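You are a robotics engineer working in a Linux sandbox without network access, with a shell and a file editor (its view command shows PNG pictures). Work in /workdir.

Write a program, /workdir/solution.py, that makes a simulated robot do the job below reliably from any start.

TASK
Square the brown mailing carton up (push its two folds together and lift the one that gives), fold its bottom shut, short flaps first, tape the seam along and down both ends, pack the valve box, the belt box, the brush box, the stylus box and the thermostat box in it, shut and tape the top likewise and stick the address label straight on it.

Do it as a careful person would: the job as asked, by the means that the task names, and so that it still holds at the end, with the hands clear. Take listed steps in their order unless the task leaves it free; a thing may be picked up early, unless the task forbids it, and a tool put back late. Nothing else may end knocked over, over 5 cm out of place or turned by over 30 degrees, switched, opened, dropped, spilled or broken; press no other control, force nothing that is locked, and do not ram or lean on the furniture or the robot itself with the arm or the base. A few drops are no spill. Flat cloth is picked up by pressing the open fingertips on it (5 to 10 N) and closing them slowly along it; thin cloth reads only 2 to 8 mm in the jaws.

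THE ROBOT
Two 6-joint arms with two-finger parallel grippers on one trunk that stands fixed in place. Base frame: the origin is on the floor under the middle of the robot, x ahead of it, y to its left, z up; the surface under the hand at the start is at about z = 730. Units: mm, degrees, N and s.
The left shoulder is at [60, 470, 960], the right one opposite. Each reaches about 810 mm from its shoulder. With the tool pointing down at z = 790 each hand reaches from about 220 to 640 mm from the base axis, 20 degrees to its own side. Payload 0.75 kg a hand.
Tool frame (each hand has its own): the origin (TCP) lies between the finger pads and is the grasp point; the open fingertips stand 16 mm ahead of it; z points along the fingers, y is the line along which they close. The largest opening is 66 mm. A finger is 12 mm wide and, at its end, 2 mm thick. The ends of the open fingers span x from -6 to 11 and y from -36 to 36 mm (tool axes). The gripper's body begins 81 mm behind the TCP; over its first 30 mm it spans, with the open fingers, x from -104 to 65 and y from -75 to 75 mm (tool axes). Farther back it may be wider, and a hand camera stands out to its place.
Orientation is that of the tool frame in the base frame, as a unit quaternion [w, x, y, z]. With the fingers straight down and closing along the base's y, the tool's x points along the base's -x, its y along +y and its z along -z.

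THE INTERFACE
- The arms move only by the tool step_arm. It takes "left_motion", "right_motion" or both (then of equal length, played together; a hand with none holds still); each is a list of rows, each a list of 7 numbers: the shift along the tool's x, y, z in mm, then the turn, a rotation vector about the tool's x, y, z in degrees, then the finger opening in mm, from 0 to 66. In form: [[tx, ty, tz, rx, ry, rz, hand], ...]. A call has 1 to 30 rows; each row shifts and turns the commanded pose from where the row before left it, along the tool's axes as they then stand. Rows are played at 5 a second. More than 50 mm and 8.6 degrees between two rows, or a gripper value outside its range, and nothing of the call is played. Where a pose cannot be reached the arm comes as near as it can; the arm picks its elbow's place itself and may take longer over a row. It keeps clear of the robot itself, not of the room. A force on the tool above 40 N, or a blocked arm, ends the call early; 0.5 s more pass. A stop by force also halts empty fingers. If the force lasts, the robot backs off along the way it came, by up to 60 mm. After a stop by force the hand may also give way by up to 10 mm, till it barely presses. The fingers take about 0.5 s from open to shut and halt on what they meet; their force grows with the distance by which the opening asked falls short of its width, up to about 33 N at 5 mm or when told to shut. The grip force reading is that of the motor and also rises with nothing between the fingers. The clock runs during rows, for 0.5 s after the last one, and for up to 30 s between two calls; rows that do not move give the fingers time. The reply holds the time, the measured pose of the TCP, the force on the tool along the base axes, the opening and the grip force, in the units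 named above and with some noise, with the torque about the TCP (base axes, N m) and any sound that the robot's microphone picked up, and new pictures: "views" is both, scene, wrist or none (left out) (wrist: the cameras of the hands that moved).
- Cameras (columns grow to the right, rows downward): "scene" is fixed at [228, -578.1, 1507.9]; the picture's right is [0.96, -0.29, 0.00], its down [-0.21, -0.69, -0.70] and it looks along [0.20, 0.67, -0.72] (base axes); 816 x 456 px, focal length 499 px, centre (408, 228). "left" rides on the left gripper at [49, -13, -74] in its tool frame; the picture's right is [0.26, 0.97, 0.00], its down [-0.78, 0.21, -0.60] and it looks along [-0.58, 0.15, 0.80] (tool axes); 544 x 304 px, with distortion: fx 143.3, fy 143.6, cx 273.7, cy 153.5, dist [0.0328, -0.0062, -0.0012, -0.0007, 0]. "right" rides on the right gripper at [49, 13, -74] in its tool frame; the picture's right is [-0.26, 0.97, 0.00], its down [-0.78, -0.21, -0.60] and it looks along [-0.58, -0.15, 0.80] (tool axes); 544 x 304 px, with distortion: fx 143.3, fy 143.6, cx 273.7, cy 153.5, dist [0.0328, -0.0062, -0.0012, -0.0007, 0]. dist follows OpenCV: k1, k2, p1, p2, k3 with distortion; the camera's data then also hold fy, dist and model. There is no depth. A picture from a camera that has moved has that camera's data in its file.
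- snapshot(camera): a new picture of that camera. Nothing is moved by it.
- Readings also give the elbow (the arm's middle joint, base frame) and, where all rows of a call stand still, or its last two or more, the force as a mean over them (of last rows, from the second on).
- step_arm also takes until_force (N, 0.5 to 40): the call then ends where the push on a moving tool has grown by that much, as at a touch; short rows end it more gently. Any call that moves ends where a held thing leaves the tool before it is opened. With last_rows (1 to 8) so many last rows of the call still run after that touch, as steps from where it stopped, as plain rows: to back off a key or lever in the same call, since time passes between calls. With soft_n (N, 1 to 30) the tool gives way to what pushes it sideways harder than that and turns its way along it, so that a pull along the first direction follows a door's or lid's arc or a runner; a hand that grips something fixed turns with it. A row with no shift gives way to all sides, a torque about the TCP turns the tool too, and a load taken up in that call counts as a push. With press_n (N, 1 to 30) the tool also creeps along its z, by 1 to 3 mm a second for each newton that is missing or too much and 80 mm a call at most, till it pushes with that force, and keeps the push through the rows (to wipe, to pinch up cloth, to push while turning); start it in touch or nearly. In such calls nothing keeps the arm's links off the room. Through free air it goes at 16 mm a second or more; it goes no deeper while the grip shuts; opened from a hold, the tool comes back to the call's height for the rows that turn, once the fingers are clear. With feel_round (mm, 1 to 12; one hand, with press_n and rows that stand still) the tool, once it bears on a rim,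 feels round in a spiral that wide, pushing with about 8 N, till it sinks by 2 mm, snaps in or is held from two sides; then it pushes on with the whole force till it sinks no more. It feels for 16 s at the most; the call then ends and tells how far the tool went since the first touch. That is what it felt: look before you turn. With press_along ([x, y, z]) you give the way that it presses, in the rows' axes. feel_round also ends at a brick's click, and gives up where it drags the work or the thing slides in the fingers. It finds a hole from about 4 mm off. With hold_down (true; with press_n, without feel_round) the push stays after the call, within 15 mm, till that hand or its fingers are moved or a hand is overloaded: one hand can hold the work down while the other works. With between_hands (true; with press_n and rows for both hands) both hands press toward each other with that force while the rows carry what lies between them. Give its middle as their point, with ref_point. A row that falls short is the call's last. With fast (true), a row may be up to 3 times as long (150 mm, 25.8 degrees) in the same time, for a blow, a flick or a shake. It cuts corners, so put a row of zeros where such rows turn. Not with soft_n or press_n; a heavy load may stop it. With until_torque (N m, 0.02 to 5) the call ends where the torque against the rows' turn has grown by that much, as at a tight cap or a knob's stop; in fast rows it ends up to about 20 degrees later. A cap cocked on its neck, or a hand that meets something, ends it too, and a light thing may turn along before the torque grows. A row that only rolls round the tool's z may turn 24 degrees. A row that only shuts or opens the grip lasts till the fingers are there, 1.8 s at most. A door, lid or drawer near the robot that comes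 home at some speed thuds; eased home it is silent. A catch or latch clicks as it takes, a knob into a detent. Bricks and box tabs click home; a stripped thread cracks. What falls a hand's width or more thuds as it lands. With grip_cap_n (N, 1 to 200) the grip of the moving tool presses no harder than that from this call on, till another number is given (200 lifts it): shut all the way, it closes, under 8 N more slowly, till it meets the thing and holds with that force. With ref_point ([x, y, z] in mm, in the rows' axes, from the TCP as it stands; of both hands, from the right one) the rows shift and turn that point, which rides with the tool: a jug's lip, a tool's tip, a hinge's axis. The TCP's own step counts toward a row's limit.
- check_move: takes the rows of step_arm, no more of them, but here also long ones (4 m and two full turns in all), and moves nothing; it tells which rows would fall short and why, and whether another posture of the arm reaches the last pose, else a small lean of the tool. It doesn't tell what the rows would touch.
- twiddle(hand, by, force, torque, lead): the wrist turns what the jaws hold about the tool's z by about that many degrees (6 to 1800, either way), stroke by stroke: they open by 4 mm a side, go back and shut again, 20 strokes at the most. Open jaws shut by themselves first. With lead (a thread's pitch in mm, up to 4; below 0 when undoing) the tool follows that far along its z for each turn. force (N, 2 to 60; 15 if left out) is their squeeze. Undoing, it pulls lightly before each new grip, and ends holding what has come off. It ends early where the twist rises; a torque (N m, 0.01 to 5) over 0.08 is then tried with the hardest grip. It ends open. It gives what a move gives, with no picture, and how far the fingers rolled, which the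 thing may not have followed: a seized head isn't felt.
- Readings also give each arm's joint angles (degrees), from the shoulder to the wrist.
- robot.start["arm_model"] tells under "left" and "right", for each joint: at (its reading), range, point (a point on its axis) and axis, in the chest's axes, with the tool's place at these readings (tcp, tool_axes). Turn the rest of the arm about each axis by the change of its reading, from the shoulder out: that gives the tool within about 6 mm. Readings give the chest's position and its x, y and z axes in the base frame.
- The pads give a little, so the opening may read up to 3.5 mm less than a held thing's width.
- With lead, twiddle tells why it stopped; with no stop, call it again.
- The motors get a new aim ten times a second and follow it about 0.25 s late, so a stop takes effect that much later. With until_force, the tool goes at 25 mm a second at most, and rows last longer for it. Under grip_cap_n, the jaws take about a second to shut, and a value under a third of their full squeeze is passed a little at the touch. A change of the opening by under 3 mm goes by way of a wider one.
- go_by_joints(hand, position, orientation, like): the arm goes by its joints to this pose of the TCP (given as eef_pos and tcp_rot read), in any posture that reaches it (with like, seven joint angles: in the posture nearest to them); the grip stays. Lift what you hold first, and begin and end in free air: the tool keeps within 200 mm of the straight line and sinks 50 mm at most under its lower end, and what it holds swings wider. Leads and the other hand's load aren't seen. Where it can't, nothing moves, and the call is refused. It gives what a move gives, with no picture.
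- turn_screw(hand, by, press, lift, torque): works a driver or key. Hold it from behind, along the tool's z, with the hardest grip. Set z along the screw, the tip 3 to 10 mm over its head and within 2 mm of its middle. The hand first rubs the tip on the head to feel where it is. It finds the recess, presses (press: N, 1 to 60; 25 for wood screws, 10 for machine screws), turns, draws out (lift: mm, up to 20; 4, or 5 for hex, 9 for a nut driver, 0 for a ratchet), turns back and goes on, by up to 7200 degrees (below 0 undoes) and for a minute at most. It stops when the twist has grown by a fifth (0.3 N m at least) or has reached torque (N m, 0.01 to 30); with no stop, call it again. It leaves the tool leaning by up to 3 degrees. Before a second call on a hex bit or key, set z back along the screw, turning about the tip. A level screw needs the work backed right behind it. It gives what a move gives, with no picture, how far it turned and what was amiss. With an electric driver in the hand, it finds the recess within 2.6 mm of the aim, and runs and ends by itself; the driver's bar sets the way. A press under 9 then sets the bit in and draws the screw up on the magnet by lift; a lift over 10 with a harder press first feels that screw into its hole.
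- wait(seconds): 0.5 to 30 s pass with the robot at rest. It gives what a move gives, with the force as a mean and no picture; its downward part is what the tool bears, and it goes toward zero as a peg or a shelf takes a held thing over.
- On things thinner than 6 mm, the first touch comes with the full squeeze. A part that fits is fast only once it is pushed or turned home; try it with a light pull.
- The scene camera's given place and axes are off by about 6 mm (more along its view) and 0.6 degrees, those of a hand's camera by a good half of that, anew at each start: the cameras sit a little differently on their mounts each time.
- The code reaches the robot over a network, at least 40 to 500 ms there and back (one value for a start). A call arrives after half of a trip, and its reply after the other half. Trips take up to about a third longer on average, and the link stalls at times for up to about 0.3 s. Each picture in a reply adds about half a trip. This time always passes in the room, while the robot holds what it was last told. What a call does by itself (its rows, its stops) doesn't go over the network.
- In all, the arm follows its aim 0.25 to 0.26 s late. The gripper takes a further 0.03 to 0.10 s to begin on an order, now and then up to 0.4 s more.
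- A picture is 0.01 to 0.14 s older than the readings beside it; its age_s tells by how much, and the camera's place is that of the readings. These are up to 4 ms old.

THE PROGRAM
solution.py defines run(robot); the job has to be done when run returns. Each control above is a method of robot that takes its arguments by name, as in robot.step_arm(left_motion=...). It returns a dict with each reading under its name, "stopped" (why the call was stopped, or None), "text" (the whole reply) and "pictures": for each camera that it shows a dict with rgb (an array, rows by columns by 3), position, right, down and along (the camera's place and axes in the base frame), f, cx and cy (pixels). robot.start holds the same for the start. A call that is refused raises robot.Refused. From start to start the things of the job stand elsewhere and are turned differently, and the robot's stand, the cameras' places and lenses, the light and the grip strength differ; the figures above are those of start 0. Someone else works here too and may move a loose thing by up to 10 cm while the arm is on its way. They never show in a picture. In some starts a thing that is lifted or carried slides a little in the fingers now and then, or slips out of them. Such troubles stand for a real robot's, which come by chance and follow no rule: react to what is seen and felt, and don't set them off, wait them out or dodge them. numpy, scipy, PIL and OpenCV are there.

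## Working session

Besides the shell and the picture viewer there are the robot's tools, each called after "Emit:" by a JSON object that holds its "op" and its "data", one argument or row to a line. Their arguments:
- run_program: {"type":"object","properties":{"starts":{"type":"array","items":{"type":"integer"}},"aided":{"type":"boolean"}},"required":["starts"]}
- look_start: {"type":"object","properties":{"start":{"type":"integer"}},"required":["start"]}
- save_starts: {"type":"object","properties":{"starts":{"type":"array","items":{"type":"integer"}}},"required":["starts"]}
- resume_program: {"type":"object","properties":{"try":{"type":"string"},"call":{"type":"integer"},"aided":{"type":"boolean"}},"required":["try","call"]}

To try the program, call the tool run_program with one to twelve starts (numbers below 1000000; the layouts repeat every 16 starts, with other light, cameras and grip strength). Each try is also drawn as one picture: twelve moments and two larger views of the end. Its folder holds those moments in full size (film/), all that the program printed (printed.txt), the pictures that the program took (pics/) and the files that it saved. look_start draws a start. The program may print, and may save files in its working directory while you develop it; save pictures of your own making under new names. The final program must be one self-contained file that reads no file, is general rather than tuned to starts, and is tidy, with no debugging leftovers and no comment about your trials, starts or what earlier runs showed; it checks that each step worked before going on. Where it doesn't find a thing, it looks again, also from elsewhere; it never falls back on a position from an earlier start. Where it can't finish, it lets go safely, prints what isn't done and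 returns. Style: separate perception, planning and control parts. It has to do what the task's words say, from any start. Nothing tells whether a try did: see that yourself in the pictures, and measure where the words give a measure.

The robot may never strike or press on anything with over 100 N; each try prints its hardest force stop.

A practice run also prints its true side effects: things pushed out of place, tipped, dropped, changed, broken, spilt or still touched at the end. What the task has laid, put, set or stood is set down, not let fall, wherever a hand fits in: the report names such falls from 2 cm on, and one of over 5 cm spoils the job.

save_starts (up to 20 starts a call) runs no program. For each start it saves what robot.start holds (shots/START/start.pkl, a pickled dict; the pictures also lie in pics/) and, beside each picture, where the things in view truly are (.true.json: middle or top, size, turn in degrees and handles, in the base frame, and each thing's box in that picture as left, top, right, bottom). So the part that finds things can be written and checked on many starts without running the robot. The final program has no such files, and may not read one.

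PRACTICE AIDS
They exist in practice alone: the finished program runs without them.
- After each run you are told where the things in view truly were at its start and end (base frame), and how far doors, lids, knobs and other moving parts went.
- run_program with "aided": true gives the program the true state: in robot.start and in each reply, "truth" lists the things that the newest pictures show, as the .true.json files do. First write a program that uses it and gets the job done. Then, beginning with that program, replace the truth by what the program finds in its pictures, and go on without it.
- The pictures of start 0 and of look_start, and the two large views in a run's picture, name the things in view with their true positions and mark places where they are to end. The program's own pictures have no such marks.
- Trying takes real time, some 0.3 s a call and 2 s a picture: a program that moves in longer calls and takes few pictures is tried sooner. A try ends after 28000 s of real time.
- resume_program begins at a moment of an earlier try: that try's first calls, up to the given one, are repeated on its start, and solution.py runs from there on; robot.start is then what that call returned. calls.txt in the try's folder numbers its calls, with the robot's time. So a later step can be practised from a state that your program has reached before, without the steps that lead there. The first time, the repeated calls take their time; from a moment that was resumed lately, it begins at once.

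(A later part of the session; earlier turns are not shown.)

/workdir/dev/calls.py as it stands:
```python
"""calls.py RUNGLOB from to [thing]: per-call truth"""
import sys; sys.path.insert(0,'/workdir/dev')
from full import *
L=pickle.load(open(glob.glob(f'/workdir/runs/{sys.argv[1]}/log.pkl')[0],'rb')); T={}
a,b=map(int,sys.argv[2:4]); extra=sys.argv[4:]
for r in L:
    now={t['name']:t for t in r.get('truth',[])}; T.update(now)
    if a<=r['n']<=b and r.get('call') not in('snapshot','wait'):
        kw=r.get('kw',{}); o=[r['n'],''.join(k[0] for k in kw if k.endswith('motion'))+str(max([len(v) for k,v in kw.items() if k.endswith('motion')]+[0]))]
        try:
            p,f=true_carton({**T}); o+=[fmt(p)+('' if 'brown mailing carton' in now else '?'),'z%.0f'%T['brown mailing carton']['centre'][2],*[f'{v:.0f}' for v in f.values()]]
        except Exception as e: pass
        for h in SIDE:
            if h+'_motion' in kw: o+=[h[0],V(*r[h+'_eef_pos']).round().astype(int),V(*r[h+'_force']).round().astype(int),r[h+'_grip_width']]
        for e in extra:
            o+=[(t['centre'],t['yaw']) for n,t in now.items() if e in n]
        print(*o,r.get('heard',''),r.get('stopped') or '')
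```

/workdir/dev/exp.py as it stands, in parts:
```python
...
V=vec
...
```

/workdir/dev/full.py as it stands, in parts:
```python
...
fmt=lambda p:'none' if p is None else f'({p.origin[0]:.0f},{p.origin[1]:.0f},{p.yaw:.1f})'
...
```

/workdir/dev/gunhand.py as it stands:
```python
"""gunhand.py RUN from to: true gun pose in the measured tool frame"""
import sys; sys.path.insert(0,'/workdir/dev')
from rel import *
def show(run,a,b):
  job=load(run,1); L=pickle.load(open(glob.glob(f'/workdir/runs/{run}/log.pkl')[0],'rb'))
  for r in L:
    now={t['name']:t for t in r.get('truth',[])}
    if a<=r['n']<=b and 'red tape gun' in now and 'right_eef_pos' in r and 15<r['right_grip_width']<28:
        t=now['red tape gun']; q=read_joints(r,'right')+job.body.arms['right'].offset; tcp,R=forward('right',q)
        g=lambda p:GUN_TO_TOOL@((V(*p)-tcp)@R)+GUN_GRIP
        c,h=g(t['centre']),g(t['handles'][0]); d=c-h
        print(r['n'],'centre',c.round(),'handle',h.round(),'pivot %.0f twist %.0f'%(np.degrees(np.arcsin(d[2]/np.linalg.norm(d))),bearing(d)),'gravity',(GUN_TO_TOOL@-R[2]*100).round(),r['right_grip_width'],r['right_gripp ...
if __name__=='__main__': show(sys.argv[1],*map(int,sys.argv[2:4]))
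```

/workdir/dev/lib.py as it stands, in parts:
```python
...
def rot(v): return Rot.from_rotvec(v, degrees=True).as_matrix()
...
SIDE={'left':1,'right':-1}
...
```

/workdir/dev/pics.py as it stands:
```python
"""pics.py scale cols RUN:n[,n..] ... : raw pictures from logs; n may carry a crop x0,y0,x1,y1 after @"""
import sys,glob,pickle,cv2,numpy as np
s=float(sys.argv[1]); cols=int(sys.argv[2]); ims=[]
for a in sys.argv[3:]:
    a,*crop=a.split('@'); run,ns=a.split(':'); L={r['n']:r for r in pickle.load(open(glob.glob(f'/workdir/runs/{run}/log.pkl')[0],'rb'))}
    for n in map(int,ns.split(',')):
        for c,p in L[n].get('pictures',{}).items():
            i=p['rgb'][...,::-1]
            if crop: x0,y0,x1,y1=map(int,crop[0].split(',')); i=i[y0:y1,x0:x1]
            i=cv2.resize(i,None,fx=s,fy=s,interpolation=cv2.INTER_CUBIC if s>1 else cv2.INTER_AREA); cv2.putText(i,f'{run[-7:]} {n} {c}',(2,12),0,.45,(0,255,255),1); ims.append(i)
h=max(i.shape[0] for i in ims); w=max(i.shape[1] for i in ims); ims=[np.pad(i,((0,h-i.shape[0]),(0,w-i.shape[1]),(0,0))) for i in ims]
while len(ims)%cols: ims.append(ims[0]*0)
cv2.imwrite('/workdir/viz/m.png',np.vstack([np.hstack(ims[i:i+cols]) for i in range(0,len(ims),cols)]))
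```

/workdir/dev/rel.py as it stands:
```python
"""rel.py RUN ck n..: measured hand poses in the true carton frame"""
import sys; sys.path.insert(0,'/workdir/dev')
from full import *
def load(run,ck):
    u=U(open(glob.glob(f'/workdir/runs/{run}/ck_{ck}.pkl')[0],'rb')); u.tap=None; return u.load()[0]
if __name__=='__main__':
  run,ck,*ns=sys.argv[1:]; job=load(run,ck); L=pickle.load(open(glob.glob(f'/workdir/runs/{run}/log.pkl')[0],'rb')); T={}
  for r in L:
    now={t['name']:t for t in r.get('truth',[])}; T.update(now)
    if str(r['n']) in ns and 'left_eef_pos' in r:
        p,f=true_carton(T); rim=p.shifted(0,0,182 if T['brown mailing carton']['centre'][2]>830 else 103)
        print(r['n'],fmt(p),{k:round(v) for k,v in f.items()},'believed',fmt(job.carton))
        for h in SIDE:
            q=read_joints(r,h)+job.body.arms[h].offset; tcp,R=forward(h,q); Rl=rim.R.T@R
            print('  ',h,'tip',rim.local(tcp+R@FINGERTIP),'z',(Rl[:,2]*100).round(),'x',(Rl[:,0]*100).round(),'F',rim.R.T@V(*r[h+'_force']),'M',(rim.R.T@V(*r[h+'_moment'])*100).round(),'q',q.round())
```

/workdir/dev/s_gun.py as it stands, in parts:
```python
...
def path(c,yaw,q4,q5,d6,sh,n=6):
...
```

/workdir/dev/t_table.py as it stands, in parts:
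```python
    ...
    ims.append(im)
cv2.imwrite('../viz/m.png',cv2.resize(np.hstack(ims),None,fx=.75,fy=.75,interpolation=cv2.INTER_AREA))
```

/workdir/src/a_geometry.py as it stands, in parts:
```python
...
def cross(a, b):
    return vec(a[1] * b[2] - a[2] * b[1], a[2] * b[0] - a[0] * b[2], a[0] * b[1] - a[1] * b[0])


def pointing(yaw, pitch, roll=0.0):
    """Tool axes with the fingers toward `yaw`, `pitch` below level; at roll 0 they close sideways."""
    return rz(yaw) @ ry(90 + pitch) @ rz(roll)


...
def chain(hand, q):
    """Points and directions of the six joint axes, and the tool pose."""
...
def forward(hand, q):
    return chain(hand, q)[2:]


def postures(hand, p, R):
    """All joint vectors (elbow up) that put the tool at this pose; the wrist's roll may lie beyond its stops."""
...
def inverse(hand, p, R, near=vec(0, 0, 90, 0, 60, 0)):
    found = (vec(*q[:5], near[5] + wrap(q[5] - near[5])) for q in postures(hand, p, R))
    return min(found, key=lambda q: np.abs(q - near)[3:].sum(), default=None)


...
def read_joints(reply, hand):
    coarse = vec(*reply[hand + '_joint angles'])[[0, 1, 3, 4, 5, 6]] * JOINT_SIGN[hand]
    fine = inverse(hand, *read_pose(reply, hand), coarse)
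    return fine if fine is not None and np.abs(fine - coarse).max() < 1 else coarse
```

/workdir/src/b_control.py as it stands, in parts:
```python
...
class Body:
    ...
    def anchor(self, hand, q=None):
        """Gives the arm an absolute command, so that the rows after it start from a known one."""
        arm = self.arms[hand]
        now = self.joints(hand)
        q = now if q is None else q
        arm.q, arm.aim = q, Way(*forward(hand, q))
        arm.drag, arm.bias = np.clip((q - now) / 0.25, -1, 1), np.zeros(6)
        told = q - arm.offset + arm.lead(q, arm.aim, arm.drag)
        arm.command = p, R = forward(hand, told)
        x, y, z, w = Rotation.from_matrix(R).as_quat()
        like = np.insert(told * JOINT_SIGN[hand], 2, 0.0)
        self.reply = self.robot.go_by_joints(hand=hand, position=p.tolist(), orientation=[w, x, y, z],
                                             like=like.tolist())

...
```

```bash
cd /workdir/dev; cat > dur.py <<'E'
import sys; sys.path.insert(0,'/workdir/dev')
from full import *
L=pickle.load(open(glob.glob(f'/workdir/runs/{sys.argv[1]}/log.pkl')[0],'rb')); a,b=map(int,sys.argv[2:4]); t=0
for r in L:
    if 'clock' not in r: continue
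    if a<=r['n']<=b:
        kw=r.get('kw',{}); n=max([len(v) for k,v in kw.items() if k.endswith('motion')]+[0])
        print(r['n'],r.get('call'),n,'dt %.1f expect %.1f'%(r['clock']-t,n/5+.5),r['right_joint angles'],r['right_force'],r['right_moment'],r.get('heard',''))
        if len(sys.argv)>4: print(r['text'])
    t=r['clock']
E
python3 dur.py 062_start9 149 155; python3 dur.py 062_start12 166 171;  python3 dur.py 062_start12 194 201; python3 dur.py 062_start12 197 197 t; cat ../runs/062_start12/printed.txt; python3 gunhand.py 061_start0 186 200;python3 gunhand.py 061_start0 410 450 | sed -n '1,6p;30,50p'; python3 gunhand.py 062_start12 405 420; python3 gunhand.py 062_start4 196 205; python3 gunhand.py 062_start7 184 193
```

```text
149 step_arm 3 dt 1.4 expect 1.1 [7.8, 22.0, 0.0, 130.3, -2.1, 26.6, 171.5] [3.2, -0.3, 4.1] [-0.05, 0.08, -0.12] 
150 step_arm 14 dt 3.6 expect 3.3 [-14.3, 29.6, 0.0, 108.3, 53.9, 87.8, 171.6] [-7.9, 2.5, -1.6] [-0.18, 0.16, 0.0] 
151 step_arm 9 dt 2.3 expect 2.3 [-14.2, 6.2, 0.0, 116.5, 55.6, 87.9, 170.7] [7.2, -2.2, -4.1] [-0.02, 0.33, 0.12] 
152 step_arm 15 dt 3.6 expect 3.5 [2.2, -23.9, 0.0, 103.4, 55.4, -0.5, 167.5] [-0.4, 2.2, -5.2] [0.13, 0.14, 0.01] 
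153 step_arm 30 dt 6.6 expect 6.5 [2.3, -24.1, 0.0, 103.1, -3.0, -11.1, 8.2] [3.8, 0.0, -3.4] [0.17, 0.41, 0.02] 
154 step_arm 1 dt 0.7 expect 0.7 [2.3, -24.2, 0.0, 103.1, -5.9, -11.2, 3.9] [2.3, 1.0, -2.8] [0.16, 0.42, 0.0] 
155 step_arm 10 dt 2.8 expect 2.5 [26.4, -1.0, 0.0, 113.5, -29.5, -26.6, 33.7] [-0.7, 1.8, -0.8] [-0.13, 0.2, -0.16] 
166 step_arm 3 dt 1.5 expect 1.1 [2.6, 15.8, 0.0, 144.4, -0.2, 19.1, -171.2] [0.9, 0.0, 2.6] [0.14, -0.1, 0.05] 
167 step_arm 14 dt 3.4 expect 3.3 [-26.9, 22.6, 0.0, 115.0, 55.7, 87.7, -170.6] [-5.6, 2.6, -2.8] [-0.03, 0.25, 0.05] 
168 step_arm 9 dt 2.5 expect 2.3 [-27.0, -4.8, 0.0, 124.6, 57.5, 87.9, -171.6] [5.0, -2.4, -3.9] [0.05, 0.35, 0.0] 
169 step_arm 14 dt 3.6 expect 3.3 [0.1, -24.4, 0.0, 104.2, 50.3, -0.7, -168.1] [0.3, 2.0, -4.5] [0.21, 0.04, 0.09] 
170 step_arm 16 dt 4.2 expect 3.7 [0.1, -24.5, 0.0, 103.8, -5.4, -11.4, 5.9] [2.3, 0.0, -3.9] [0.07, 0.27, 0.01] 
171 step_arm 9 dt 2.5 expect 2.3 [23.6, -1.7, 0.0, 114.9, -26.2, -27.2, 33.1] [-0.4, 0.6, -0.4] [0.01, 0.17, -0.07] 
194 step_arm 13 dt 3.3 expect 3.1 [71.8, 10.3, 0.0, 95.0, 67.3, -40.3, -65.6] [1.6, 7.8, -4.5] [0.08, -0.02, -0.05] 
195 step_arm 17 dt 4.1 expect 3.9 [-0.2, -24.1, 0.0, 104.0, -3.8, -11.3, 3.5] [6.7, 0.1, 0.1] [0.15, 0.01, 0.03] 
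196 step_arm 16 dt 3.9 expect 3.7 [-0.5, -24.3, 0.0, 104.4, 11.4, 0.0, -130.3] [3.5, -0.2, -2.1] [0.38, -0.11, 0.03] 
197 step_arm 14 dt 4.4 expect 3.3 [-26.4, -5.2, 0.0, 124.7, 57.0, 87.5, -173.2] [0.6, 0.4, -2.4] [-0.24, 0.24, 0.05] 
198 step_arm 9 dt 2.5 expect 2.3 [-26.7, 21.7, 0.0, 114.7, 57.8, 89.4, -173.5] [-4.4, 1.5, 8.6] [0.22, -0.26, 0.01] 
199 step_arm 15 dt 3.7 expect 3.5 [2.6, 15.5, 0.0, 144.3, -0.5, 19.7, -172.8] [0.6, 2.3, 2.4] [0.1, -0.17, 0.0] 
200 step_arm 3 dt 1.3 expect 1.1 [2.3, 15.8, 0.0, 144.6, -0.7, 19.2, -173.1] [2.2, 1.2, 2.3] [0.01, 0.03, -0.08] 
201 step_arm 6 dt 1.9 expect 1.7 [2.2, -7.2, 0.0, 140.0, -0.6, 46.6, -173.0] [-0.7, 0.1, -3.3] [-0.01, -0.04, 0.1] 
197 step_arm 14 dt 4.4 expect 3.3 [-26.4, -5.2, 0.0, 124.7, 57.0, 87.5, -173.2] [0.6, 0.4, -2.4] [-0.24, 0.24, 0.05] 
clock: 403.1
left_eef_pos: [355.3, 363.1, 1188.1]
left_tcp_rot: [0.269, 0.158, 0.949, -0.038]
left_force: [2.4, -1.6, 1.0]
left_moment: [-0.01, -0.05, -0.06]
left_grip_width: 0.0
left_gripper_force: 22.3
left_joint angles: [21.1, -24.9, 0.0, 95.2, -2.0, 78.4, 2.0]
left_elbow: [-8.4, 497.8, 1256.3]
right_eef_pos: [355.5, -430.1, 1017.4]
right_tcp_rot: [-0.487, 0.781, -0.37, -0.125]
right_force: [0.6, 0.4, -2.4]
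right_moment: [-0.24, 0.24, 0.05]
right_grip_width: 21.9
right_gripper_force: 30.7
right_joint angles: [-26.4, -5.2, 0.0, 124.7, 57.0, 87.5, -173.2]
right_elbow: [89.3, -484.2, 1261.0]
right joints allow a turn about the tool's z of: [340.0, 0.0]
chest position: [-0.1, -0.1, 960.1]
chest axes: [[1.0, 0.0, -0.0001], [0.0, 1.0, 0.0001], [0.0001, -0.0001, 1.0]]
FAILED tape the top Trouble('the tape gun does not get round the corner')
186 centre [ 8. -8. 31.] handle [-87. -11.  29.] pivot 2 twist 2 gravity [ 91. -42.   3.] 23.5 33.3 [ 83.  31.  89.  63. -54. -75.]
187 centre [ 9. -3. 28.] handle [-86. -15.  34.] pivot -4 twist 8 gravity [100.  -4.   2.] 22.4 32.8 [ 71.  10.  94.  70. -39. -68.]
188 centre [ 9. -2. 27.] handle [-86. -16.  33.] pivot -3 twist 8 gravity [100.  -4.   2.] 22.3 33.1 [ 71.  10.  94.  70. -39. -68.]
189 centre [ 9. -3. 27.] handle [-86. -15.  33.] pivot -4 twist 8 gravity [100.  -4.   2.] 22.0 33.6 [ 71.  10.  94.  70. -39. -68.]
190 centre [ 6. -1. 31.] handle [-88. -16.  33.] pivot -1 twist 9 gravity [94. -2. 34.] 21.7 32.6 [ -0. -23. 103.  -2. -10.   1.]
191 centre [ 9. -1. 32.] handle [-85. -16.  34.] pivot -1 twist 9 gravity [-30. -94.  16.] 21.7 32.9 [  -1.  -23.  103.   17.    1. -124.]
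192 centre [ 7. -2. 26.] handle [-86. -17.  34.] pivot -5 twist 9 gravity [ 60. -62. -50.] 21.7 32.6 [ -20.   10.  103.   58.   89. -162.]
193 centre [ 8. -1. 26.] handle [-86. -17.  34.] pivot -5 twist 9 gravity [ 77. -46. -44.] 21.7 33.0 [ -20.   32.   95.   58.   89. -162.]
194 centre [ 7. -1. 29.] handle [-86. -18.  29.] pivot -0 twist 10 gravity [   1.   -1. -100.] 21.7 33.0 [   6.   24.  124.    1.   32. -162.]
413 centre [ 1. -2. 31.] handle [-93. -18.  31.] pivot -0 twist 10 gravity [  -0.    0. -100.] 21.6 32.7 [   6.   25.  123.   -0.   31. -161.]
414 centre [ 0. -1. 31.] handle [-93. -18.  32.] pivot -0 twist 11 gravity [ 77. -44. -46.] 21.6 32.6 [ -19.   32.   95.   57.   88. -161.]
415 centre [ 1. -1. 31.] handle [-93. -18.  32.] pivot -1 twist 11 gravity [ 60. -62. -50.] 21.6 32.6 [ -19.   11.  102.   58.   88. -162.]
416 centre [ 2. -0. 33.] handle [-91. -17.  34.] pivot -0 twist 10 gravity [-32. -93.  18.] 21.6 32.6 [   0.  -25.  105.   48.   -1. -157.]
417 centre [ 0.  0. 32.] handle [-94. -16.  33.] pivot -1 twist 10 gravity [94. -2. 35.] 21.6 32.7 [  0. -25. 105.   0. -11.  -1.]
418 centre [ 1.  0. 31.] handle [-92. -17.  33.] pivot -1 twist 11 gravity [99. 14.  1.] 21.6 32.9 [ 24.   3. 127. -11. -41.  16.]
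442 centre [10. -2. 27.] handle [-85. -15.  35.] pivot -5 twist 8 gravity [100.  -4.   2.] 22.0 33.3 [ 73.  16. 103.  58. -49. -50.]
443 centre [ 6. -1. 30.] handle [-88. -16.  36.] pivot -3 twist 9 gravity [94. -1. 35.] 21.8 33.0 [  1. -25. 105.   2. -11.  -2.]
444 centre [ 9. -1. 32.] handle [-85. -17.  36.] pivot -3 twist 9 gravity [-30. -94.  16.] 21.8 33.2 [  -0.  -25.  105.   12.    1. -119.]
445 centre [ 8. -2. 25.] handle [-86. -17.  38.] pivot -8 twist 9 gravity [ 60. -63. -49.] 21.8 32.7 [ -19.   11.  102.   58.   89. -162.]
446 centre [ 8. -1. 25.] handle [-86. -17.  37.] pivot -7 twist 9 gravity [ 77. -47. -43.] 21.8 32.7 [ -19.   32.   94.   58.   90. -162.]
447 centre [ 7. -0. 29.] handle [-87. -17.  31.] pivot -1 twist 10 gravity [   1.   -0. -100.] 21.8 32.9 [   6.   25.  123.    1.   33. -162.]
410 centre [ 7.  2. 29.] handle [-86. -21.  28.] pivot 0 twist 14 gravity [   0.    1. -100.] 22.5 31.2 [   1.   16.  143.   -1.   21. -171.]
411 centre [ 6.  5. 28.] handle [-87. -13.  32.] pivot -3 twist 11 gravity [ 80. -45. -40.] 21.7 31.3 [ -27.   23.  114.   56.   88. -171.]
412 centre [ 8.  3. 24.] handle [-85. -14.  36.] pivot -7 twist 11 gravity [ 58. -66. -47.] 21.7 31.5 [ -27.   -3.  122.   58.   89. -172.]
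413 centre [ 5. -0. 18.] handle [-88. -18.  30.] pivot -7 twist 11 gravity [-46. -87.  17.] 21.7 30.7 [  -0.  -24.  104.   53.    0. -171.]
414 centre [ 7.  1. 17.] handle [-87. -16.  30.] pivot -7 twist 10 gravity [93. -1. 36.] 21.7 30.7 [  0. -24. 104.  -5. -10.   4.]
415 centre [ 4.  4. 19.] handle [-89. -14.  30.] pivot -7 twist 11 gravity [99. 16.  1.] 21.7 31.3 [ 24.   5. 124. -16. -40.  21.]
416 centre [ 4.  4. 19.] handle [-88. -14.  31.] pivot -7 twist 11 gravity [99. 15.  1.] 21.7 31.8 [ 28.  15. 128.  -7. -54.  13.]
417 centre [ 4.  4. 19.] handle [-88. -14.  31.] pivot -8 twist 11 gravity [99. 15.  1.] 21.7 30.6 [ 29.  20. 129.  -6. -60.  11.]
418 centre [ 5.  3. 19.] handle [-88. -14.  30.] pivot -7 twist 11 gravity [99. 15.  0.] 21.7 31.2 [ 29.  20. 129.  -5. -59.  11.]
419 centre [ 3. 11. 19.] handle [-86. -20.  31.] pivot -8 twist 19 gravity [98. 17. -0.] 23.9 31.0 [ 35.  20. 129.  -2. -59.  11.]
420 centre [ 3. 12. 19.] handle [-87. -22.  30.] pivot -6 twist 21 gravity [98. 19. -1.] 24.0 30.8 [ 35.  17. 128.  -2. -55.  12.]
196 centre [-1.  5. 41.] handle [-92. -12.  22.] pivot 12 twist 10 gravity [100.  -5.   3.] 21.8 27.2 [ 72.  12.  93.  67. -37. -66.]
197 centre [-1.  5. 41.] handle [-92. -12.  22.] pivot 12 twist 10 gravity [100.  -4.   2.] 21.8 26.8 [ 72.  12.  93.  68. -37. -66.]
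198 centre [-1.  4. 41.] handle [-92. -12.  21.] pivot 12 twist 10 gravity [100.  -4.   2.] 21.8 27.2 [ 72.  12.  93.  68. -37. -66.]
199 centre [-0. 11. 38.] handle [-91.  -5.  19.] pivot 12 twist 10 gravity [94. -1. 34.] 21.8 27.4 [  0. -25. 105.   3. -10.  -3.]
200 centre [ 7. -5. 40.] handle [-84. -21.  19.] pivot 13 twist 10 gravity [-47. -87.  17.] 21.8 27.0 [   0.  -25.  105.    1.    0. -119.]
201 centre [13. -4. 31.] handle [-80. -20.  48.] pivot -11 twist 10 gravity [ 54. -69. -49.] 22.2 27.1 [ -20.    9.  108.   58.   89. -172.]
202 centre [12. -5. 30.] handle [-80. -21.  47.] pivot -10 twist 10 gravity [ 72. -55. -42.] 21.7 27.4 [ -20.   30.  100.   58.   90. -172.]
203 centre [ 6. -7. 28.] handle [-88. -24.  29.] pivot -0 twist 10 gravity [   0.   -0. -100.] 21.8 26.9 [   4.   23.  126.    0.   31. -171.]
184 centre [ 7. -6. 28.] handle [-87. -22.  24.] pivot 3 twist 9 gravity [100.  -6.   2.] 21.9 32.1 [ 67.  13.  92.  68. -37. -68.]
185 centre [ 7. -6. 27.] handle [-87. -21.  23.] pivot 2 twist 9 gravity [100.  -6.   1.] 21.9 32.2 [ 67.  13.  92.  69. -37. -68.]
186 centre [ 7. -6. 27.] handle [-87. -22.  24.] pivot 2 twist 10 gravity [100.  -6.   1.] 21.9 32.6 [ 67.  13.  92.  69. -37. -68.]
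187 centre [ 8. -5. 21.] handle [-86. -21.  18.] pivot 2 twist 9 gravity [94. -2. 35.] 21.9 32.3 [  0. -24. 105.  -0. -11.  -1.]
188 centre [ 2.  1. 21.] handle [-91. -14.  19.] pivot 2 twist 9 gravity [-51. -84.  17.] 21.9 31.6 [  -0.  -24.  105.   49.   -1. -171.]
189 centre [ 2.  3. 22.] handle [-92. -13.  20.] pivot 1 twist 9 gravity [-52. -84.  13.] 21.9 32.7 [  -0.  -23.  105.   50.    2. -172.]
190 centre [ 3.  0. 19.] handle [-91. -15.  17.] pivot 1 twist 9 gravity [-38. -92.   1.] 21.9 31.8 [ -17.  -13.   93.   67.   22. -178.]
191 centre [ 1.  3. 20.] handle [-93. -12.  17.] pivot 2 twist 9 gravity [-47. -87. -17.] 21.9 31.3 [ -12.   -4.   83.    7.   21. -126.]
```

```bash
cd /workdir/dev; python3 calls.py 062_start2 40 50 gun; python3 - <<'E'
import sys; sys.path.insert(0,'/workdir/dev')
from rel import *
job=load('062_start2',1); L=pickle.load(open('/workdir/runs/062_start2/log.pkl','rb'))
T={}
for r in L[:47]:
    for t in r.get('truth',[]): T[t['name']]=t
for k,t in T.items():
    if 'flap' not in k and 'wall' not in k: print(k,{a:b for a,b in t.items() if a not in('name','box')})
print({SN[id(k)]:fmt(v) for k,v in job.room.things.items()})
for n in (44,46):
  r=[r for r in L if r['n']==n][0]
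  if 'right_eef_pos' in r:
    q=read_joints(r,'right')+job.body.arms['right'].offset; tcp,R=forward('right',q); print(n,tcp,R[:,2],r['right_force'],r['right_moment'])
    print((tcp+GRIPPER@R.T).round())
print(job.body.arms['right'].offset, job.body.arms['left'].offset)
E
python3 pics.py 1.5 1 062_start2:44,45
```

```text
40 lr8 (323,-96,-93.0) z732 88 l [329 112 917] [-6  5 -1] 59.9 r [ 307 -322  906] [-4 -1 -1] 60.0 ([374.0, -430.0, 759.0], 4.0)  
41 lr5 (323,-96,-93.0) z732 88 l [331 112 770] [ 2 -2  2] 59.9 r [ 300 -324  760] [2 1 2] 60.0 ([374.0, -430.0, 759.0], 4.0)  
42 lr1 (323,-96,-93.0) z732 88 l [332 113 767] [-5  6  2] 59.9 r [ 302 -319  759] [-4 -2  2] 60.0 ([374.0, -430.0, 759.0], 4.0)  
43 r1 (323,-96,-93.0) z732 88 r [ 301 -319  759] [ 4  2 -2] 60.0 ([374.0, -430.0, 759.0], 4.0)  
46 lr9 (323,-96,-93.0) z732 88 l [333 111 750] [-1  2  0] 59.7 r [ 301 -316  744] [-6 -4 15] 60.2 ([374.0, -430.0, 759.0], 4.0)  stopped in row 9 (right hand): the force on the tool passed its limit at 42 N (the readings are from after the stop); the commanded pose is now the measured one
47 l1 (323,-96,-93.0) z732 88 l [336 109 776] [ 5 -5 -4] 60.1 ([374.0, -430.0, 759.0], 4.0)  
48 l3 (323,-96,-93.0) z732 88 l [335 110 825] [ 0  1 -5] 60.1 ([374.0, -430.0, 759.0], 4.0)  
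49 l3 (323,-96,-93.0) z732 88 l [334 112 877] [ 0  0 -5] 60.1 ([374.0, -430.0, 759.0], 4.0)  
50 l3 (323,-96,-93.0) z732 88 l [332 112 927] [ 0 -1 -4] 60.1 ([374.0, -430.0, 759.0], 4.0)  
brown mailing carton {'centre': [327.0, -16.0, 732.0], 'size': [220.0, 101.0, 4.0], 'yaw': -93.0, 'tilt': 0, 'foot_top_z': [730.0, 733.0]}
valve box {'centre': [292.0, 283.0, 758.0], 'size': [104.0, 38.0, 38.0], 'yaw': 178.0, 'tilt': 0, 'foot_top_z': [739.0, 777.0]}
brown mailing carton inside {'top': [283.0, -14.0, 813.0], 'size': [208.0, 148.0], 'yaw': -93.0}
belt box {'centre': [287.0, 400.0, 751.0], 'size': [84.0, 55.0, 24.0], 'yaw': 178.0, 'tilt': 0, 'foot_top_z': [739.0, 763.0]}
brush box {'centre': [415.0, 282.0, 753.0], 'size': [66.0, 42.0, 28.0], 'yaw': 178.0, 'tilt': 0, 'foot_top_z': [739.0, 767.0]}
stylus box {'centre': [387.0, 400.0, 750.0], 'size': [50.0, 36.0, 22.0], 'yaw': 178.0, 'tilt': 0, 'foot_top_z': [739.0, 761.0]}
thermostat box {'centre': [471.0, 382.0, 755.0], 'size': [46.0, 46.0, 32.0], 'yaw': 178.0, 'tilt': 0, 'foot_top_z': [739.0, 771.0]}
address label {'centre': [509.0, -280.0, 805.0], 'size': [76.0, 114.0, 0.0], 'yaw': -90.0, 'tilt': 0, 'foot_top_z': [804.0, 806.0]}
order board {'centre': [373.0, 346.0, 734.0], 'size': [200.0, 300.0, 9.0], 'yaw': 88.0, 'tilt': 0, 'foot_top_z': [730.0, 739.0]}
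red t-shirt {'centre': [646.0, 273.0, 760.0], 'corners': [[739.0, 322.0, 731.0], [548.0, 350.0, 748.0], [557.0, 252.0, 804.0], [717.0, 169.0, 732.0]], 'top_z': 830.0}
red tape gun {'centre': [374.0, -430.0, 759.0], 'size': [307.0, 125.0, 58.0], 'yaw': 4.0, 'tilt': 0, 'foot_top_z': [730.0, 788.0], 'handles': [[282.0, -454.0, 759.0]]}
label feeder {'centre': [535.0, -280.0, 767.0], 'size': [120.0, 118.0, 75.0], 'yaw': -90.0, 'tilt': 0, 'foot_top_z': [730.0, 805.0]}
{'FLAT': '(316,-95,-93.3)', 'TABLE': '(169,564,-0.8)', 'LABEL': '(502,-279,0.1)', 'GUN': '(367,-430,3.7)', 'valve': '(286,284,-2.6)', 'belt': '(281,401,-2.5)', 'brush': '(410,283,-2.7)', 'stylus': '(381,401,-3.2)', 'thermostat': '(465,383,87.2)', 'BOARD': '(367,347,87.6)'}
46 [ 304.3 -313.1  749.3] [ 0.   0.4 -0.9] [-5.9, -3.9, 15.0] [-0.24, -0.29, -0.26]
[[ 340. -305.  737.]
 [ 305. -301.  737.]
 [ 271. -297.  738.]
 [ 339. -320.  730.]
 [ 304. -316.  730.]
 [ 269. -313.  730.]
 [ 376. -354.  856.]
 [ 377. -342.  828.]
 [ 302. -346.  856.]
 [ 303. -334.  829.]
 [ 227. -338.  857.]
 [ 228. -326.  830.]
 [ 373. -381.  843.]
 [ 374. -369.  816.]
 [ 299. -373.  844.]
 [ 300. -361.  816.]
 [ 224. -365.  844.]
 [ 225. -353.  817.]
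 [ 331. -275.  909.]
 [ 332. -260.  876.]
 [ 289. -271.  909.]
 [ 291. -256.  877.]
 [ 327. -315.  890.]
 [ 328. -300.  858.]
 [ 285. -311.  891.]
 [ 286. -295.  858.]
 [ 318. -421.  822.]
 [ 320. -402.  782.]
 [ 269. -416.  823.]
 [ 270. -397.  782.]
 [ 330. -350.  888.]
 [ 328. -371.  933.]
 [ 326. -390.  974.]
 [ 274. -344.  888.]
 [ 272. -365.  934.]
 [ 271. -384.  974.]
 [ 324. -400.  864.]
 [ 322. -421.  910.]
 [ 321. -440.  950.]
 [ 269. -394.  865.]
 [ 267. -415.  910.]
 [ 265. -434.  951.]]
[-1.3 -0.3  0.1  3.7  2.3 -0.3] [-0.8 -0.1  0.5  2.   0.3  1. ]
```

View /workdir/viz/m.png

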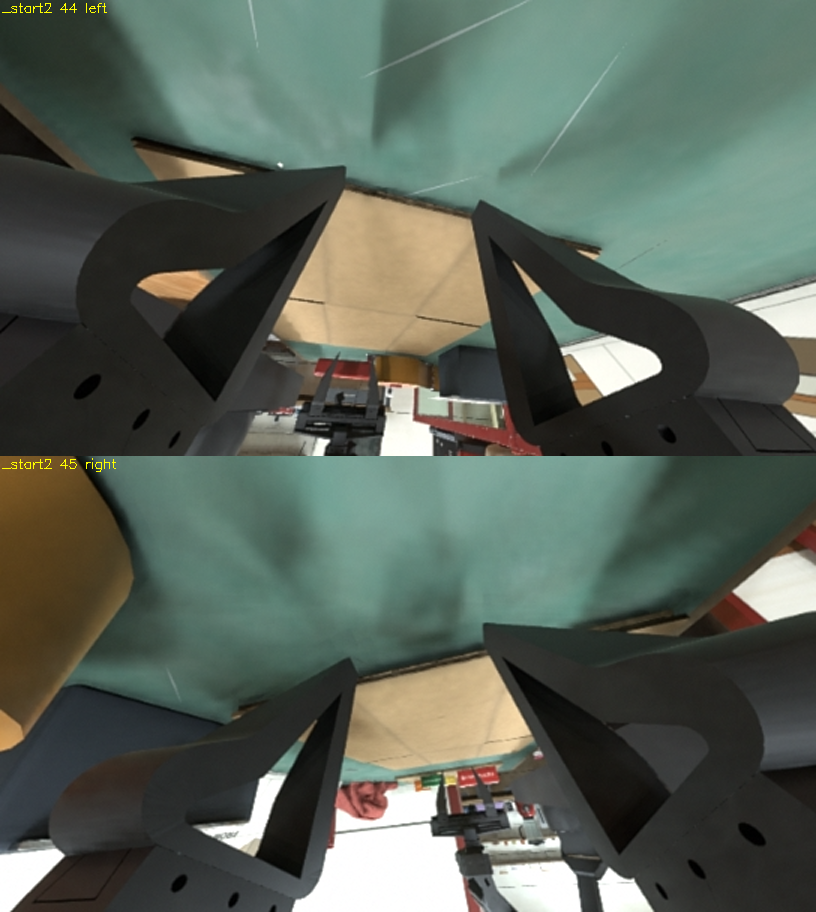

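```bash
cd /workdir/dev; python3 calls.py 062_start11 73 82; python3 rel.py 062_start11 2 76 77 78 79 | cut -c1-220; for s in 1 4 7 9 12 15; do n=$(grep "STEP 2" ../runs/062_start$s/dev.txt | sed 's/.*call //;s/ .*//'); echo $s; python3 calls.py 062_start$s $((n+3)) $((n+9)) | cut -c1-150; done
```

```text
74 lr20 (380,41,-91.0) z732 -1 l [382 224 965] [ 0 -1  2] 40.2 r [ 358 -132  958] [0 1 2] 40.1  
75 lr5 (380,41,-91.0) z732 -1 l [386 208 830] [-3  2  4] 40.2 r [ 362 -114  827] [-2 -2  4] 40.1  
76 lr7 (382,44,-91.0) z732 -1 l [387 186 831] [-4 20  4] 40.2 r [364 -91 827] [ -3 -21   5] 40.1  
77 lr25 (335,8,-59.0) z813 -39 0 0 0 0 l [361 195 918] [ 3  2 -5] 40.2 r [385 -45 923] [-6 -4  3] 40.1  
78 lr7 (351,19,-64.0) z792 -40 0 0 0 0 l [362 193 888] [-3  3  5] 39.7 r [388 -46 892] [-4 -4  4] 40.1  
79 lr6 (392,80,-69.0) z732 12 l [360 228 887] [ 3 -2 -6] 40.1 r [416 -91 886] [ 7  4 -6] 40.1  
80 lr5 (392,80,-69.0) z732 12 l [ 356  237 1023] [ 0 -1 -4] 40.1 r [ 418 -101 1019] [ 0  0 -3] 40.1  
81 lr3 (392,80,-69.0) z732 12 l [ 338  242 1091] [ 1  0 -3] 0.0 r [ 398 -110 1116] [-1  1 -4] 0.0  
82 lr26 (392,80,-69.0) z732 12 l [ 234  254 1155] [ 1 -1 -3] 0.0 r [ 279 -141 1154] [ 1  0 -3] 0.0  
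76 (382,44,-91.0) {'skew': -1} believed (380,42,-91.6)
   left tip [-115.3  -20.7  -11.8] z [ 94.   0. -34.] x [-34.  -0. -94.] F [-19.5  -4.7   4. ] M [ -1.  20. -59.] q [-19.  34. 125.  80. -65. -22.]
   right tip [116.5 -23.4 -15.3] z [-91.   2. -42.] x [ 42.  -1. -91.] F [21.1 -2.5  5.4] M [  6. -28.  53.] q [  35.   34.  120.  113.   52. -153.]
77 (335,8,-59.0) {'skew': -39, 'left': 0, 'right': 0, 'near': 0, 'far': 0} believed (380,42,-91.6)
   left tip [-130.3   83.7   83.2] z [ 94. -34.   0.] x [-34. -94.   0.] F [ 0.4  3.6 -5.4] M [ 7. -8. -8.] q [ -22.   25.  141.   58.  -82. -102.]
   right tip [48.7 12.8 85.1] z [-96.  26.   1.] x [-26. -96.  -1.] F [ 0.3 -7.5  3.2] M [  6.  -4. -11.] q [ 32.  42.  98. 103.  80. -52.]
78 (351,19,-64.0) {'skew': -40, 'left': 0, 'right': 0, 'near': 0, 'far': 0} believed (380,42,-91.6)
   left tip [-133.3   53.5   54.3] z [ 97. -26.   1.] x [-26. -97.  -1.] F [-3.8 -1.2  4.8] M [-8. 14. -2.] q [-22.  32. 139.  57. -86. -97.]
   right tip [51.9 -0.4 54.3] z [-98.  17.   1.] x [-17. -98.  -1.] F [ 2.1 -5.1  3.9] M [-9. -8.  1.] q [ 32.  46.  96. 103.  81. -55.]
79 (392,80,-69.0) {'skew': 12} believed (380,42,-91.6)
   left tip [-126.5   -6.9   53.3] z [ 99. -14.  -1.] x [-14. -99.   0.] F [ 3.2  2.  -5.6] M [-8. 10.  7.] q [-15.  31. 142.  62. -86. -96.]
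   right tip [146.5 -44.7  48.5] z [-99.  15.   0.] x [-15. -99.   0.] F [-0.7  8.1 -5.8] M [-11.  -4. -16.] q [ 26.  46.  98. 101.  82. -55.]
1
76 r1 (412,34,-90.0) z732 -1 r [ 391 -114  830] [-3 -1  4] 40.1  
77 lr7 (415,35,-90.0) z732 -1 l [425 180 835] [-5 19  4] 39.9 r [397 -93 830] [ -4 -21   4] 39.7  
78 lr25 (388,53,-78.0) z895 1 0 0 0 0 l [400 204 924] [ 1 13 -5] 40.2 r [420 -75 919] [ -1 -17   0] 40.2  
79 lr7 (387,50,-78.0) z862 1 0 0 0 0 l [399 203 890] [-7 16  6] 40.2 r [422 -75 887] [ -4 -17   2] 40.5  
80 lr6 (386,50,-78.0) z861 2 0 0 0 0 l [392 226 890] [ 4 -2 -5] 40.3 r [423 -96 888] [ 7  3 -6] 39.9  
81 lr5 (386,50,-78.0) z861 2 0 0 0 0 l [ 384  236 1030] [-2  0 -4] 40.3 r [ 424 -107 1016] [ 0  0 -5] 39.9  
82 lr3 (386,50,-78.0) z861 2 0 0 0 0 l [ 364  240 1103] [ 0  0 -5] 0.0 r [ 404 -115 1115] [ 4  2 -2] 0.0  
4
75 lr7 (373,-9,-91.0) z732 1 l [335 114 826] [-1 15  2] 39.7 r [ 323 -126  821] [ -2 -16   2] 39.9  
76 lr25 (344,19,-84.0) z907 2 0 -0 0 0 l [330 143 915] [0 9 1] 40.0 r [346 -97 905] [ -4 -13   1] 40.2  
77 lr7 (343,21,-84.0) z866 1 0 -0 0 0 l [330 145 888] [-5 13  8] 39.0 r [346 -96 880] [ -3 -15   6] 39.5  
78 lr6 (341,21,-84.0) z861 2 0 -0 0 0 l [331 171 886] [ 3 -2 -5] 39.8 r [ 350 -124  875] [ 6  3 -6] 40.2  
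79 lr5 (341,21,-84.0) z861 2 0 -0 0 0 l [ 331  180 1014] [-1  0 -5] 39.8 r [ 356 -132 1000] [-1  0 -5] 40.2  
80 lr3 (341,21,-84.0) z861 2 0 -0 0 0 l [ 314  187 1087] [ 3 -1 -3] 0.0 r [ 341 -139 1083] [ 0  0 -3] 0.0  
81 lr26 (341,21,-84.0) z861 2 0 -0 0 0 l [ 246  219 1160] [ 0  0 -4] 0.0 r [ 272 -185 1153] [ 1  0 -3] 0.0  
7
75 r1 (408,36,-85.0) z732 -1 r [ 388 -115  816] [ 4  2 -5] 40.0  
76 r1 (408,36,-85.0) z732 -1 r [ 387 -114  820] [ 5  2 -5] 40.0  
77 lr7 (410,36,-85.0) z735 -13 l [402 175 819] [-4 17  1] 40.1 r [388 -88 825] [ -1 -18   3] 40.0  
78 lr25 (383,50,-80.0) z893 -2 0 0 0 0 l [386 188 908] [-1 14  1] 40.2 r [404 -70 910] [ -4 -18   2] 40.3  
79 lr7 (384,50,-80.0) z861 -2 0 0 0 0 l [386 188 877] [-7 15  6] 40.2 r [404 -70 878] [ -5 -19   3] 40.4  
80 lr6 (384,51,-79.0) z861 -1 0 0 0 0 l [379 212 878] [ 3 -2 -5] 40.1 r [407 -90 879] [ 6  4 -5] 40.1  
81 lr5 (384,51,-79.0) z861 -1 0 0 0 0 l [ 380  222 1011] [ 0  0 -4] 40.1 r [ 410 -101 1008] [-1  0 -4] 40.1  
9
75 r1 (366,22,-96.0) z732 -1 r [ 310 -117  820] [-3 -3  3] 39.9  
76 lr7 (370,25,-96.0) z732 -1 l [394 168 821] [-2 21  3] 40.0 r [315 -94 818] [ -4 -20   7] 40.3  
77 lr25 (353,40,-82.0) z891 -0 0 0 0 0 l [373 182 906] [ 2 13 -7] 40.1 r [359 -81 905] [ -4 -18   3] 40.3  
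78 lr7 (354,38,-81.0) z861 0 0 0 0 0 l [371 180 876] [-8 19  8] 39.1 r [361 -82 878] [ -2 -18   9] 39.1  
79 lr6 (354,38,-81.0) z861 1 0 0 0 0 l [367 204 875] [ 4 -1 -6] 40.2 r [ 362 -106  874] [ 5  3 -6] 40.0  
80 lr5 (354,38,-81.0) z861 1 0 0 0 0 l [ 367  212 1012] [-1 -1 -4] 40.2 r [ 368 -114 1002] [-2  0 -4] 40.0  
81 lr3 (354,38,-81.0) z861 1 0 0 0 0 l [ 350  218 1086] [-1  0 -4] 0.0 r [ 352 -123 1093] [-1  0 -4] 0.2  
12
75 lr1 (362,67,-97.0) z732 -1 l [348 219 825] [ 4  0 -6] 40.3 r [315 -80 822] [-2 -2  3] 40.0  
76 lr7 (364,66,-97.0) z732 -0 l [347 193 827] [ 0 17  0] 40.1 r [322 -58 823] [ -1 -16   3] 40.0  
77 lr25 (348,63,-90.0) z893 -2 0 0 0 0 l [344 189 917] [ 2 12  2] 40.3 r [348 -64 908] [ -5 -13   2] 40.2  
78 lr7 (349,62,-90.0) z862 -2 0 0 0 0 l [344 188 888] [-3 14  6] 40.0 r [349 -65 877] [ -5 -14   3] 40.2  
79 lr6 (350,62,-89.0) z861 -1 0 0 0 0 l [342 213 885] [ 4 -1 -5] 40.0 r [355 -92 880] [ 4  4 -6] 40.0  
80 lr5 (350,62,-89.0) z861 -1 0 0 0 0 l [ 343  223 1015] [ 0  0 -4] 40.0 r [ 356 -102 1010] [-2  1 -5] 40.0  
81 lr3 (350,62,-89.0) z861 -1 0 0 0 0 l [ 325  226 1081] [ 1 -1 -4] 0.3 r [ 339 -113 1101] [ 2  2 -4] 0.0  
15
75 lr7 (330,92,-89.0) z732 -4 l [299 218 818] [ 0 14  1] 40.2 r [292 -32 823] [ -1 -15   3] 40.1  
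76 lr25 (347,41,-89.0) z892 -4 0 0 0 0 l [338 165 906] [-4 16  3] 40.0 r [339 -80 909] [ -4 -14   2] 40.2  
77 lr7 (347,41,-89.0) z861 -4 0 0 0 0 l [338 165 876] [-4 15  4] 40.0 r [338 -81 878] [ -5 -14   6] 40.0  
78 lr6 (348,41,-88.0) z861 -3 0 0 0 0 l [334 189 877] [ 3 -2 -5] 40.2 r [ 345 -108  878] [ 3  3 -6] 40.0  
79 lr5 (348,41,-88.0) z861 -3 0 0 0 0 l [ 338  200 1007] [-2  0 -4] 40.2 r [ 350 -118 1007] [-2  0 -3] 40.0  
80 lr3 (348,41,-88.0) z861 -3 0 0 0 0 l [ 323  204 1076] [ 0  0 -4] 0.0 r [ 333 -126 1093] [ 2  2 -3] 0.1  
81 lr27 (348,41,-88.0) z861 -3 0 0 0 0 l [ 242  239 1157] [ 1  0 -4] 0.0 r [ 260 -169 1156] [ 1 -1 -2] 0.1  
```

```bash
cd /workdir/dev; cat > t_buckle.py <<'E'
import sys; sys.path.insert(0,'/workdir/dev')
from full import *
K=np.diag(STIFFNESS*0+vec(43,265,227,10,37,10.4))
def compl(h,q,f):
    def tip(q): p,R=forward(h,q); return (p+R@FINGERTIP)/1000
    def J(q):
        pts,ax,tcp,R=chain(h,q); return np.cross(ax,(tcp+R@FINGERTIP-pts)/1000).T
    J0=J(q); G=np.array([(J(q+.01*e).T@f-J0.T@f)/np.radians(.01) for e in np.eye(6)]).T   # external force f on the tool
    return J0@np.linalg.inv(K-G)@J0.T
def study(name,spot,spins,tilts,up,start=(380,41,-91),goal=(360,55,-78),F=7):
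    print(name)
    for sh,roll,z in (0,0,813),(.5,-45,905),(1,-90,862):
        c=V(*(V(*start[:2])*(1-sh)+sh*V(*goal[:2])),z); G=rz(start[2]*(1-sh)+sh*goal[2])@rx(roll); Cs=[]; o=[]
        for h,end in HANDS.items():
            R=G@pointing(90+90*end,0,spins[end>0])@ry(tilts(sh)[end>0]); w=Way(c+G@(spot+end*113.5*X),R,at=FINGERTIP)
            qs=[q for q in postures(h,w.tcp,w.R) if (q[4]<0)==(h in up)]
            if not qs: o+=['unreach']; continue
            q=qs[0]; C=G.T@compl(h,q,end*F*G[:,0])@G; Cs.append(C); low=(w.tcp+GRIPPER[6:]@R.T)[:,2].min()-730
            o+=[q.round().astype(int),'low %.0f'%low]
        if len(Cs)==2:
            C=Cs[0]+Cs[1]; S=np.linalg.inv(C)  # relative stiffness
            Sl=np.linalg.inv(C[1:,1:])
            o+=['ku %.2f'%(1/C[0,0]/1000),'crit along wall %.1f N, across %.1f N'%(.227/C[2,2],.227/C[1,1]),'couple u->wall %.2f'%(C[0,2]/C[2,2])]
        print('  ',roll,*o)
study('now',V(0,-23,5),(0,0),lambda s:(20,25) if s==0 else (0,0),['left'])
for t in 0,15,25,35:
  for s in (45,-45):
    study(f'diag {t} {s}',V(0,-12,10),(s,-s),lambda sh:(t,t),['left','right'])
E
python3 t_buckle.py
```

```text
now
   0 [-20  34 125  79 -65 -21] low 55 [  35   34  119  111   52 -152] low 64 ku 0.20 crit along wall 47.2 N, across 14.9 N couple u->wall -0.07
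   -45 [-20  25 135  66 -82 -63] low 131 [  30   34  113  111   77 -104] low 131 ku 0.21 crit along wall 14.9 N, across 29.1 N couple u->wall 0.05
   -90 [-21  32 140  57 -86 -97] low 80 [ 29  45 100 104  81 -56] low 80 ku 0.19 crit along wall 13.1 N, across 39.3 N couple u->wall 0.10
diag 0 45
   0 [-18  48 119  74 -86  33] low 29 [ 31  49 114 -59 -81 -31] low 29 ku 0.21 crit along wall 47.6 N, across 11.9 N couple u->wall -0.03
   -45 [-19  27 133  67 -82 -19] low 126 [ 29  35 111 -70 -77  32] low 126 ku 0.20 crit along wall 14.7 N, across 29.3 N couple u->wall 0.05
   -90 [-21  35 138  58 -86 -51] low 80 [ 28  47  99 -76 -81  78] low 80 ku 0.18 crit along wall 13.1 N, across 39.6 N couple u->wall 0.10
diag 0 -45
   0 [-18  48 119  74 -86 -57] low 29 [ 31  49 114 -59 -81  59] low 29 ku 0.21 crit along wall 47.6 N, across 11.9 N couple u->wall -0.03
   -45 [ -19   27  133   67  -82 -109] low 116 [ 29  35 111 -70 -77 122] low 116 ku 0.20 crit along wall 14.7 N, across 29.3 N couple u->wall 0.05
   -90 [ -21   35  138   58  -86 -141] low 56 [ 28  47  99 -76 -81 168] low 56 ku 0.18 crit along wall 13.1 N, across 39.6 N couple u->wall 0.10
diag 15 45
   0 [-21  39 130  61 -74  36] low 46 [ 36  40 123 -46 -68 -34] low 46 ku 0.19 crit along wall 48.0 N, across 12.8 N couple u->wall -0.04
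   -45 [-20  16 133  76 -64 -32] low 149 [ 30  27 110 -82 -62  43] low 149 ku 0.19 crit along wall 16.1 N, across 33.9 N couple u->wall 0.05
   -90 [-18  28 132  76 -74 -65] low 97 [ 28  46  89 -94 -79  92] low 97 ku 0.17 crit along wall 15.2 N, across 33.8 N couple u->wall 0.12
diag 15 -45
   0 [-17  43 113  90 -78 -70] low 46 [ 29  45 108 -78 -72  73] low 46 ku 0.19 crit along wall 40.9 N, across 13.6 N couple u->wall -0.03
   -45 [ -16   31  121   84  -87 -118] low 116 [ 27  42  97 -85 -86 132] low 116 ku 0.19 crit along wall 14.5 N, across 33.3 N couple u->wall 0.06
   -90 [ -18   45  127   70  -98 -142] low 32 [ 28  57  84 -79 -95 172] low 32 ku 0.18 crit along wall 13.7 N, across 38.9 N couple u->wall 0.14
diag 25 45
   0 [-25  33 135  51 -65  38] low 58 [ 40  35 127 -35 -57 -37] low 58 ku 0.17 crit along wall 48.2 N, across 14.4 N couple u->wall -0.06
   -45 [-22  10 131  86 -54 -44] low 166 [ 32  23 108 -93 -54  55] low 166 ku 0.17 crit along wall 18.7 N, across 35.8 N couple u->wall 0.06
   -90 [-17  26 127  88 -69 -77] low 109 [  29   47   81 -105  -81  101] low 109 ku 0.14 crit along wall 17.7 N, across 31.3 N couple u->wall 0.16
diag 25 -45
   0 [-18  41 108 100 -76 -80] low 58 [ 29  44 102 -91 -69  84] low 58 ku 0.16 crit along wall 37.4 N, across 15.6 N couple u->wall -0.03
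   -45 [ -16   35  112   93  -92 -123] low 116 [ 27  47  86 -92 -93 138] low 116 ku 0.17 crit along wall 15.2 N, across 35.6 N couple u->wall 0.07
   -90 unreach [  29   65   73  -79 -104  176] low 19
diag 35 45
   0 [-31  27 139  38 -54  41] low 71 [ 46  30 129 -21 -46 -42] low 71 ku 0.15 crit along wall 48.9 N, across 17.3 N couple u->wall -0.07
   -45 [-25   6 127 100 -46 -60] low 184 [  34   21  105 -108  -49   71] low 184 ku 0.15 crit along wall 22.3 N, across 36.4 N couple u->wall 0.07
   -90 [-18  25 120 101 -68 -89] low 122 [  30   49   71 -115  -85  110] low 122 ku 0.12 crit along wall 20.9 N, across 30.2 N couple u->wall 0.20
diag 35 -45
   0 [-19  41 102 111 -76 -89] low 71 [  29   44   95 -104  -70   95] low 71 ku 0.13 crit along wall 35.2 N, across 18.4 N couple u->wall -0.02
   -45 [ -17   39  103  100  -98 -128] low 116 [  28   53   73  -98 -100  144] low 116 ku 0.15 crit along wall 16.6 N, across 36.7 N couple u->wall 0.09
   -90 unreach unreach
```

```bash
cd /workdir/dev; cat t_stiff.py | head -50; cat > t_stiff2.py <<'E'
import sys; sys.path.insert(0,'/workdir/dev')
from full import *
import matplotlib; matplotlib.use('Agg'); import matplotlib.pyplot as plt
fig,ax=plt.subplots(2,3,figsize=(15,9))
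for run in sys.argv[1:]:
    L=pickle.load(open(f'/workdir/runs/{run}/log.pkl','rb')); cmd={}; D=[]
    for r in L:
        kw=r.get('kw',{})
        if r.get('call')=='go_by_joints':
            w,x,y,z=kw['orientation']; cmd[kw['hand']]=(V(*kw['position']),Rotation.from_quat([x,y,z,w]).as_matrix())
        if r.get('call')=='step_arm':
            if r['stopped']: break
            for h in SIDE:
                if h+'_motion' in kw:
                    p,R=cmd[h]
                    for row in kw[h+'_motion']: p=p+R@row[:3]; R=R@rot(row[3:6])
                    cmd[h]=p,R; q=read_joints(r,h); qc=inverse(h,p,R,q)
                    if qc is None or abs(q[4])<20 or (h=='right' and 20<r['right_grip_width']<25): continue
                    pts,axes,tcp,_=chain(h,q); tau=-(np.cross((tcp-pts)/1000,V(*r[h+'_force']))*axes).sum(1)-axes@V(*r[h+'_moment'])
                    D.append((*(qc-q),*tau))
    D=np.array(D)
    for j in range(6): ax.flat[j].plot(D[:,j],D[:,6+j],'.',ms=3); x=V(-4,4)*(1 if j in(1,2) else 1.5); ax.flat[j].plot(x,x*STIFFNESS[j],'k',lw=.5); ax.flat[j].grid(True)
plt.tight_layout(); plt.savefig('../viz/m.png',dpi=80)
E
python3 t_stiff2.py 061_start0 062_start12 062_start11 062_start4
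```

```text
import sys,glob; sys.path.insert(0,'/workdir/dev')
from lib import *
def jac(h,q):
    c=chain(h,q); return np.array([np.r_[np.cross(a,c['p']-o)/1000,a] for a,o in zip(c['axes'],c['pts'])]).T
for f in sys.argv[1:]:
    L=pickle.load(open(f+'/log.pkl','rb'))
    for h in SIDE:
        print(f,h); last=None
        for r in L:
            if 'cmd' not in r or r.get('stopped') or r.get('pictures'): continue
            q=q6(r,h); p,R=pose(r,h)
            qm=ik(h,p,R,q); qc=ik(h,*r['cmd'][h],q)
            if qm is None or qc is None: continue
            W=np.r_[r[h+'_force'],r[h+'_moment']]; tau=-jac(h,q).T@W
            if last is not None and np.abs(qc-last).max()<.01: continue
            with np.printoptions(precision=2): print(r.get('n'),'dq',qc-qm,'tau',tau,'mv',np.round(qc-last) if last is not None else '')
            last=qcTraceback (most recent call last):
  File "/workdir/dev/t_stiff2.py", line 3, in <module>
    import matplotlib; matplotlib.use('Agg'); import matplotlib.pyplot as plt
    ^^^^^^^^^^^^^^^^^
ModuleNotFoundError: No module named 'matplotlib'
```

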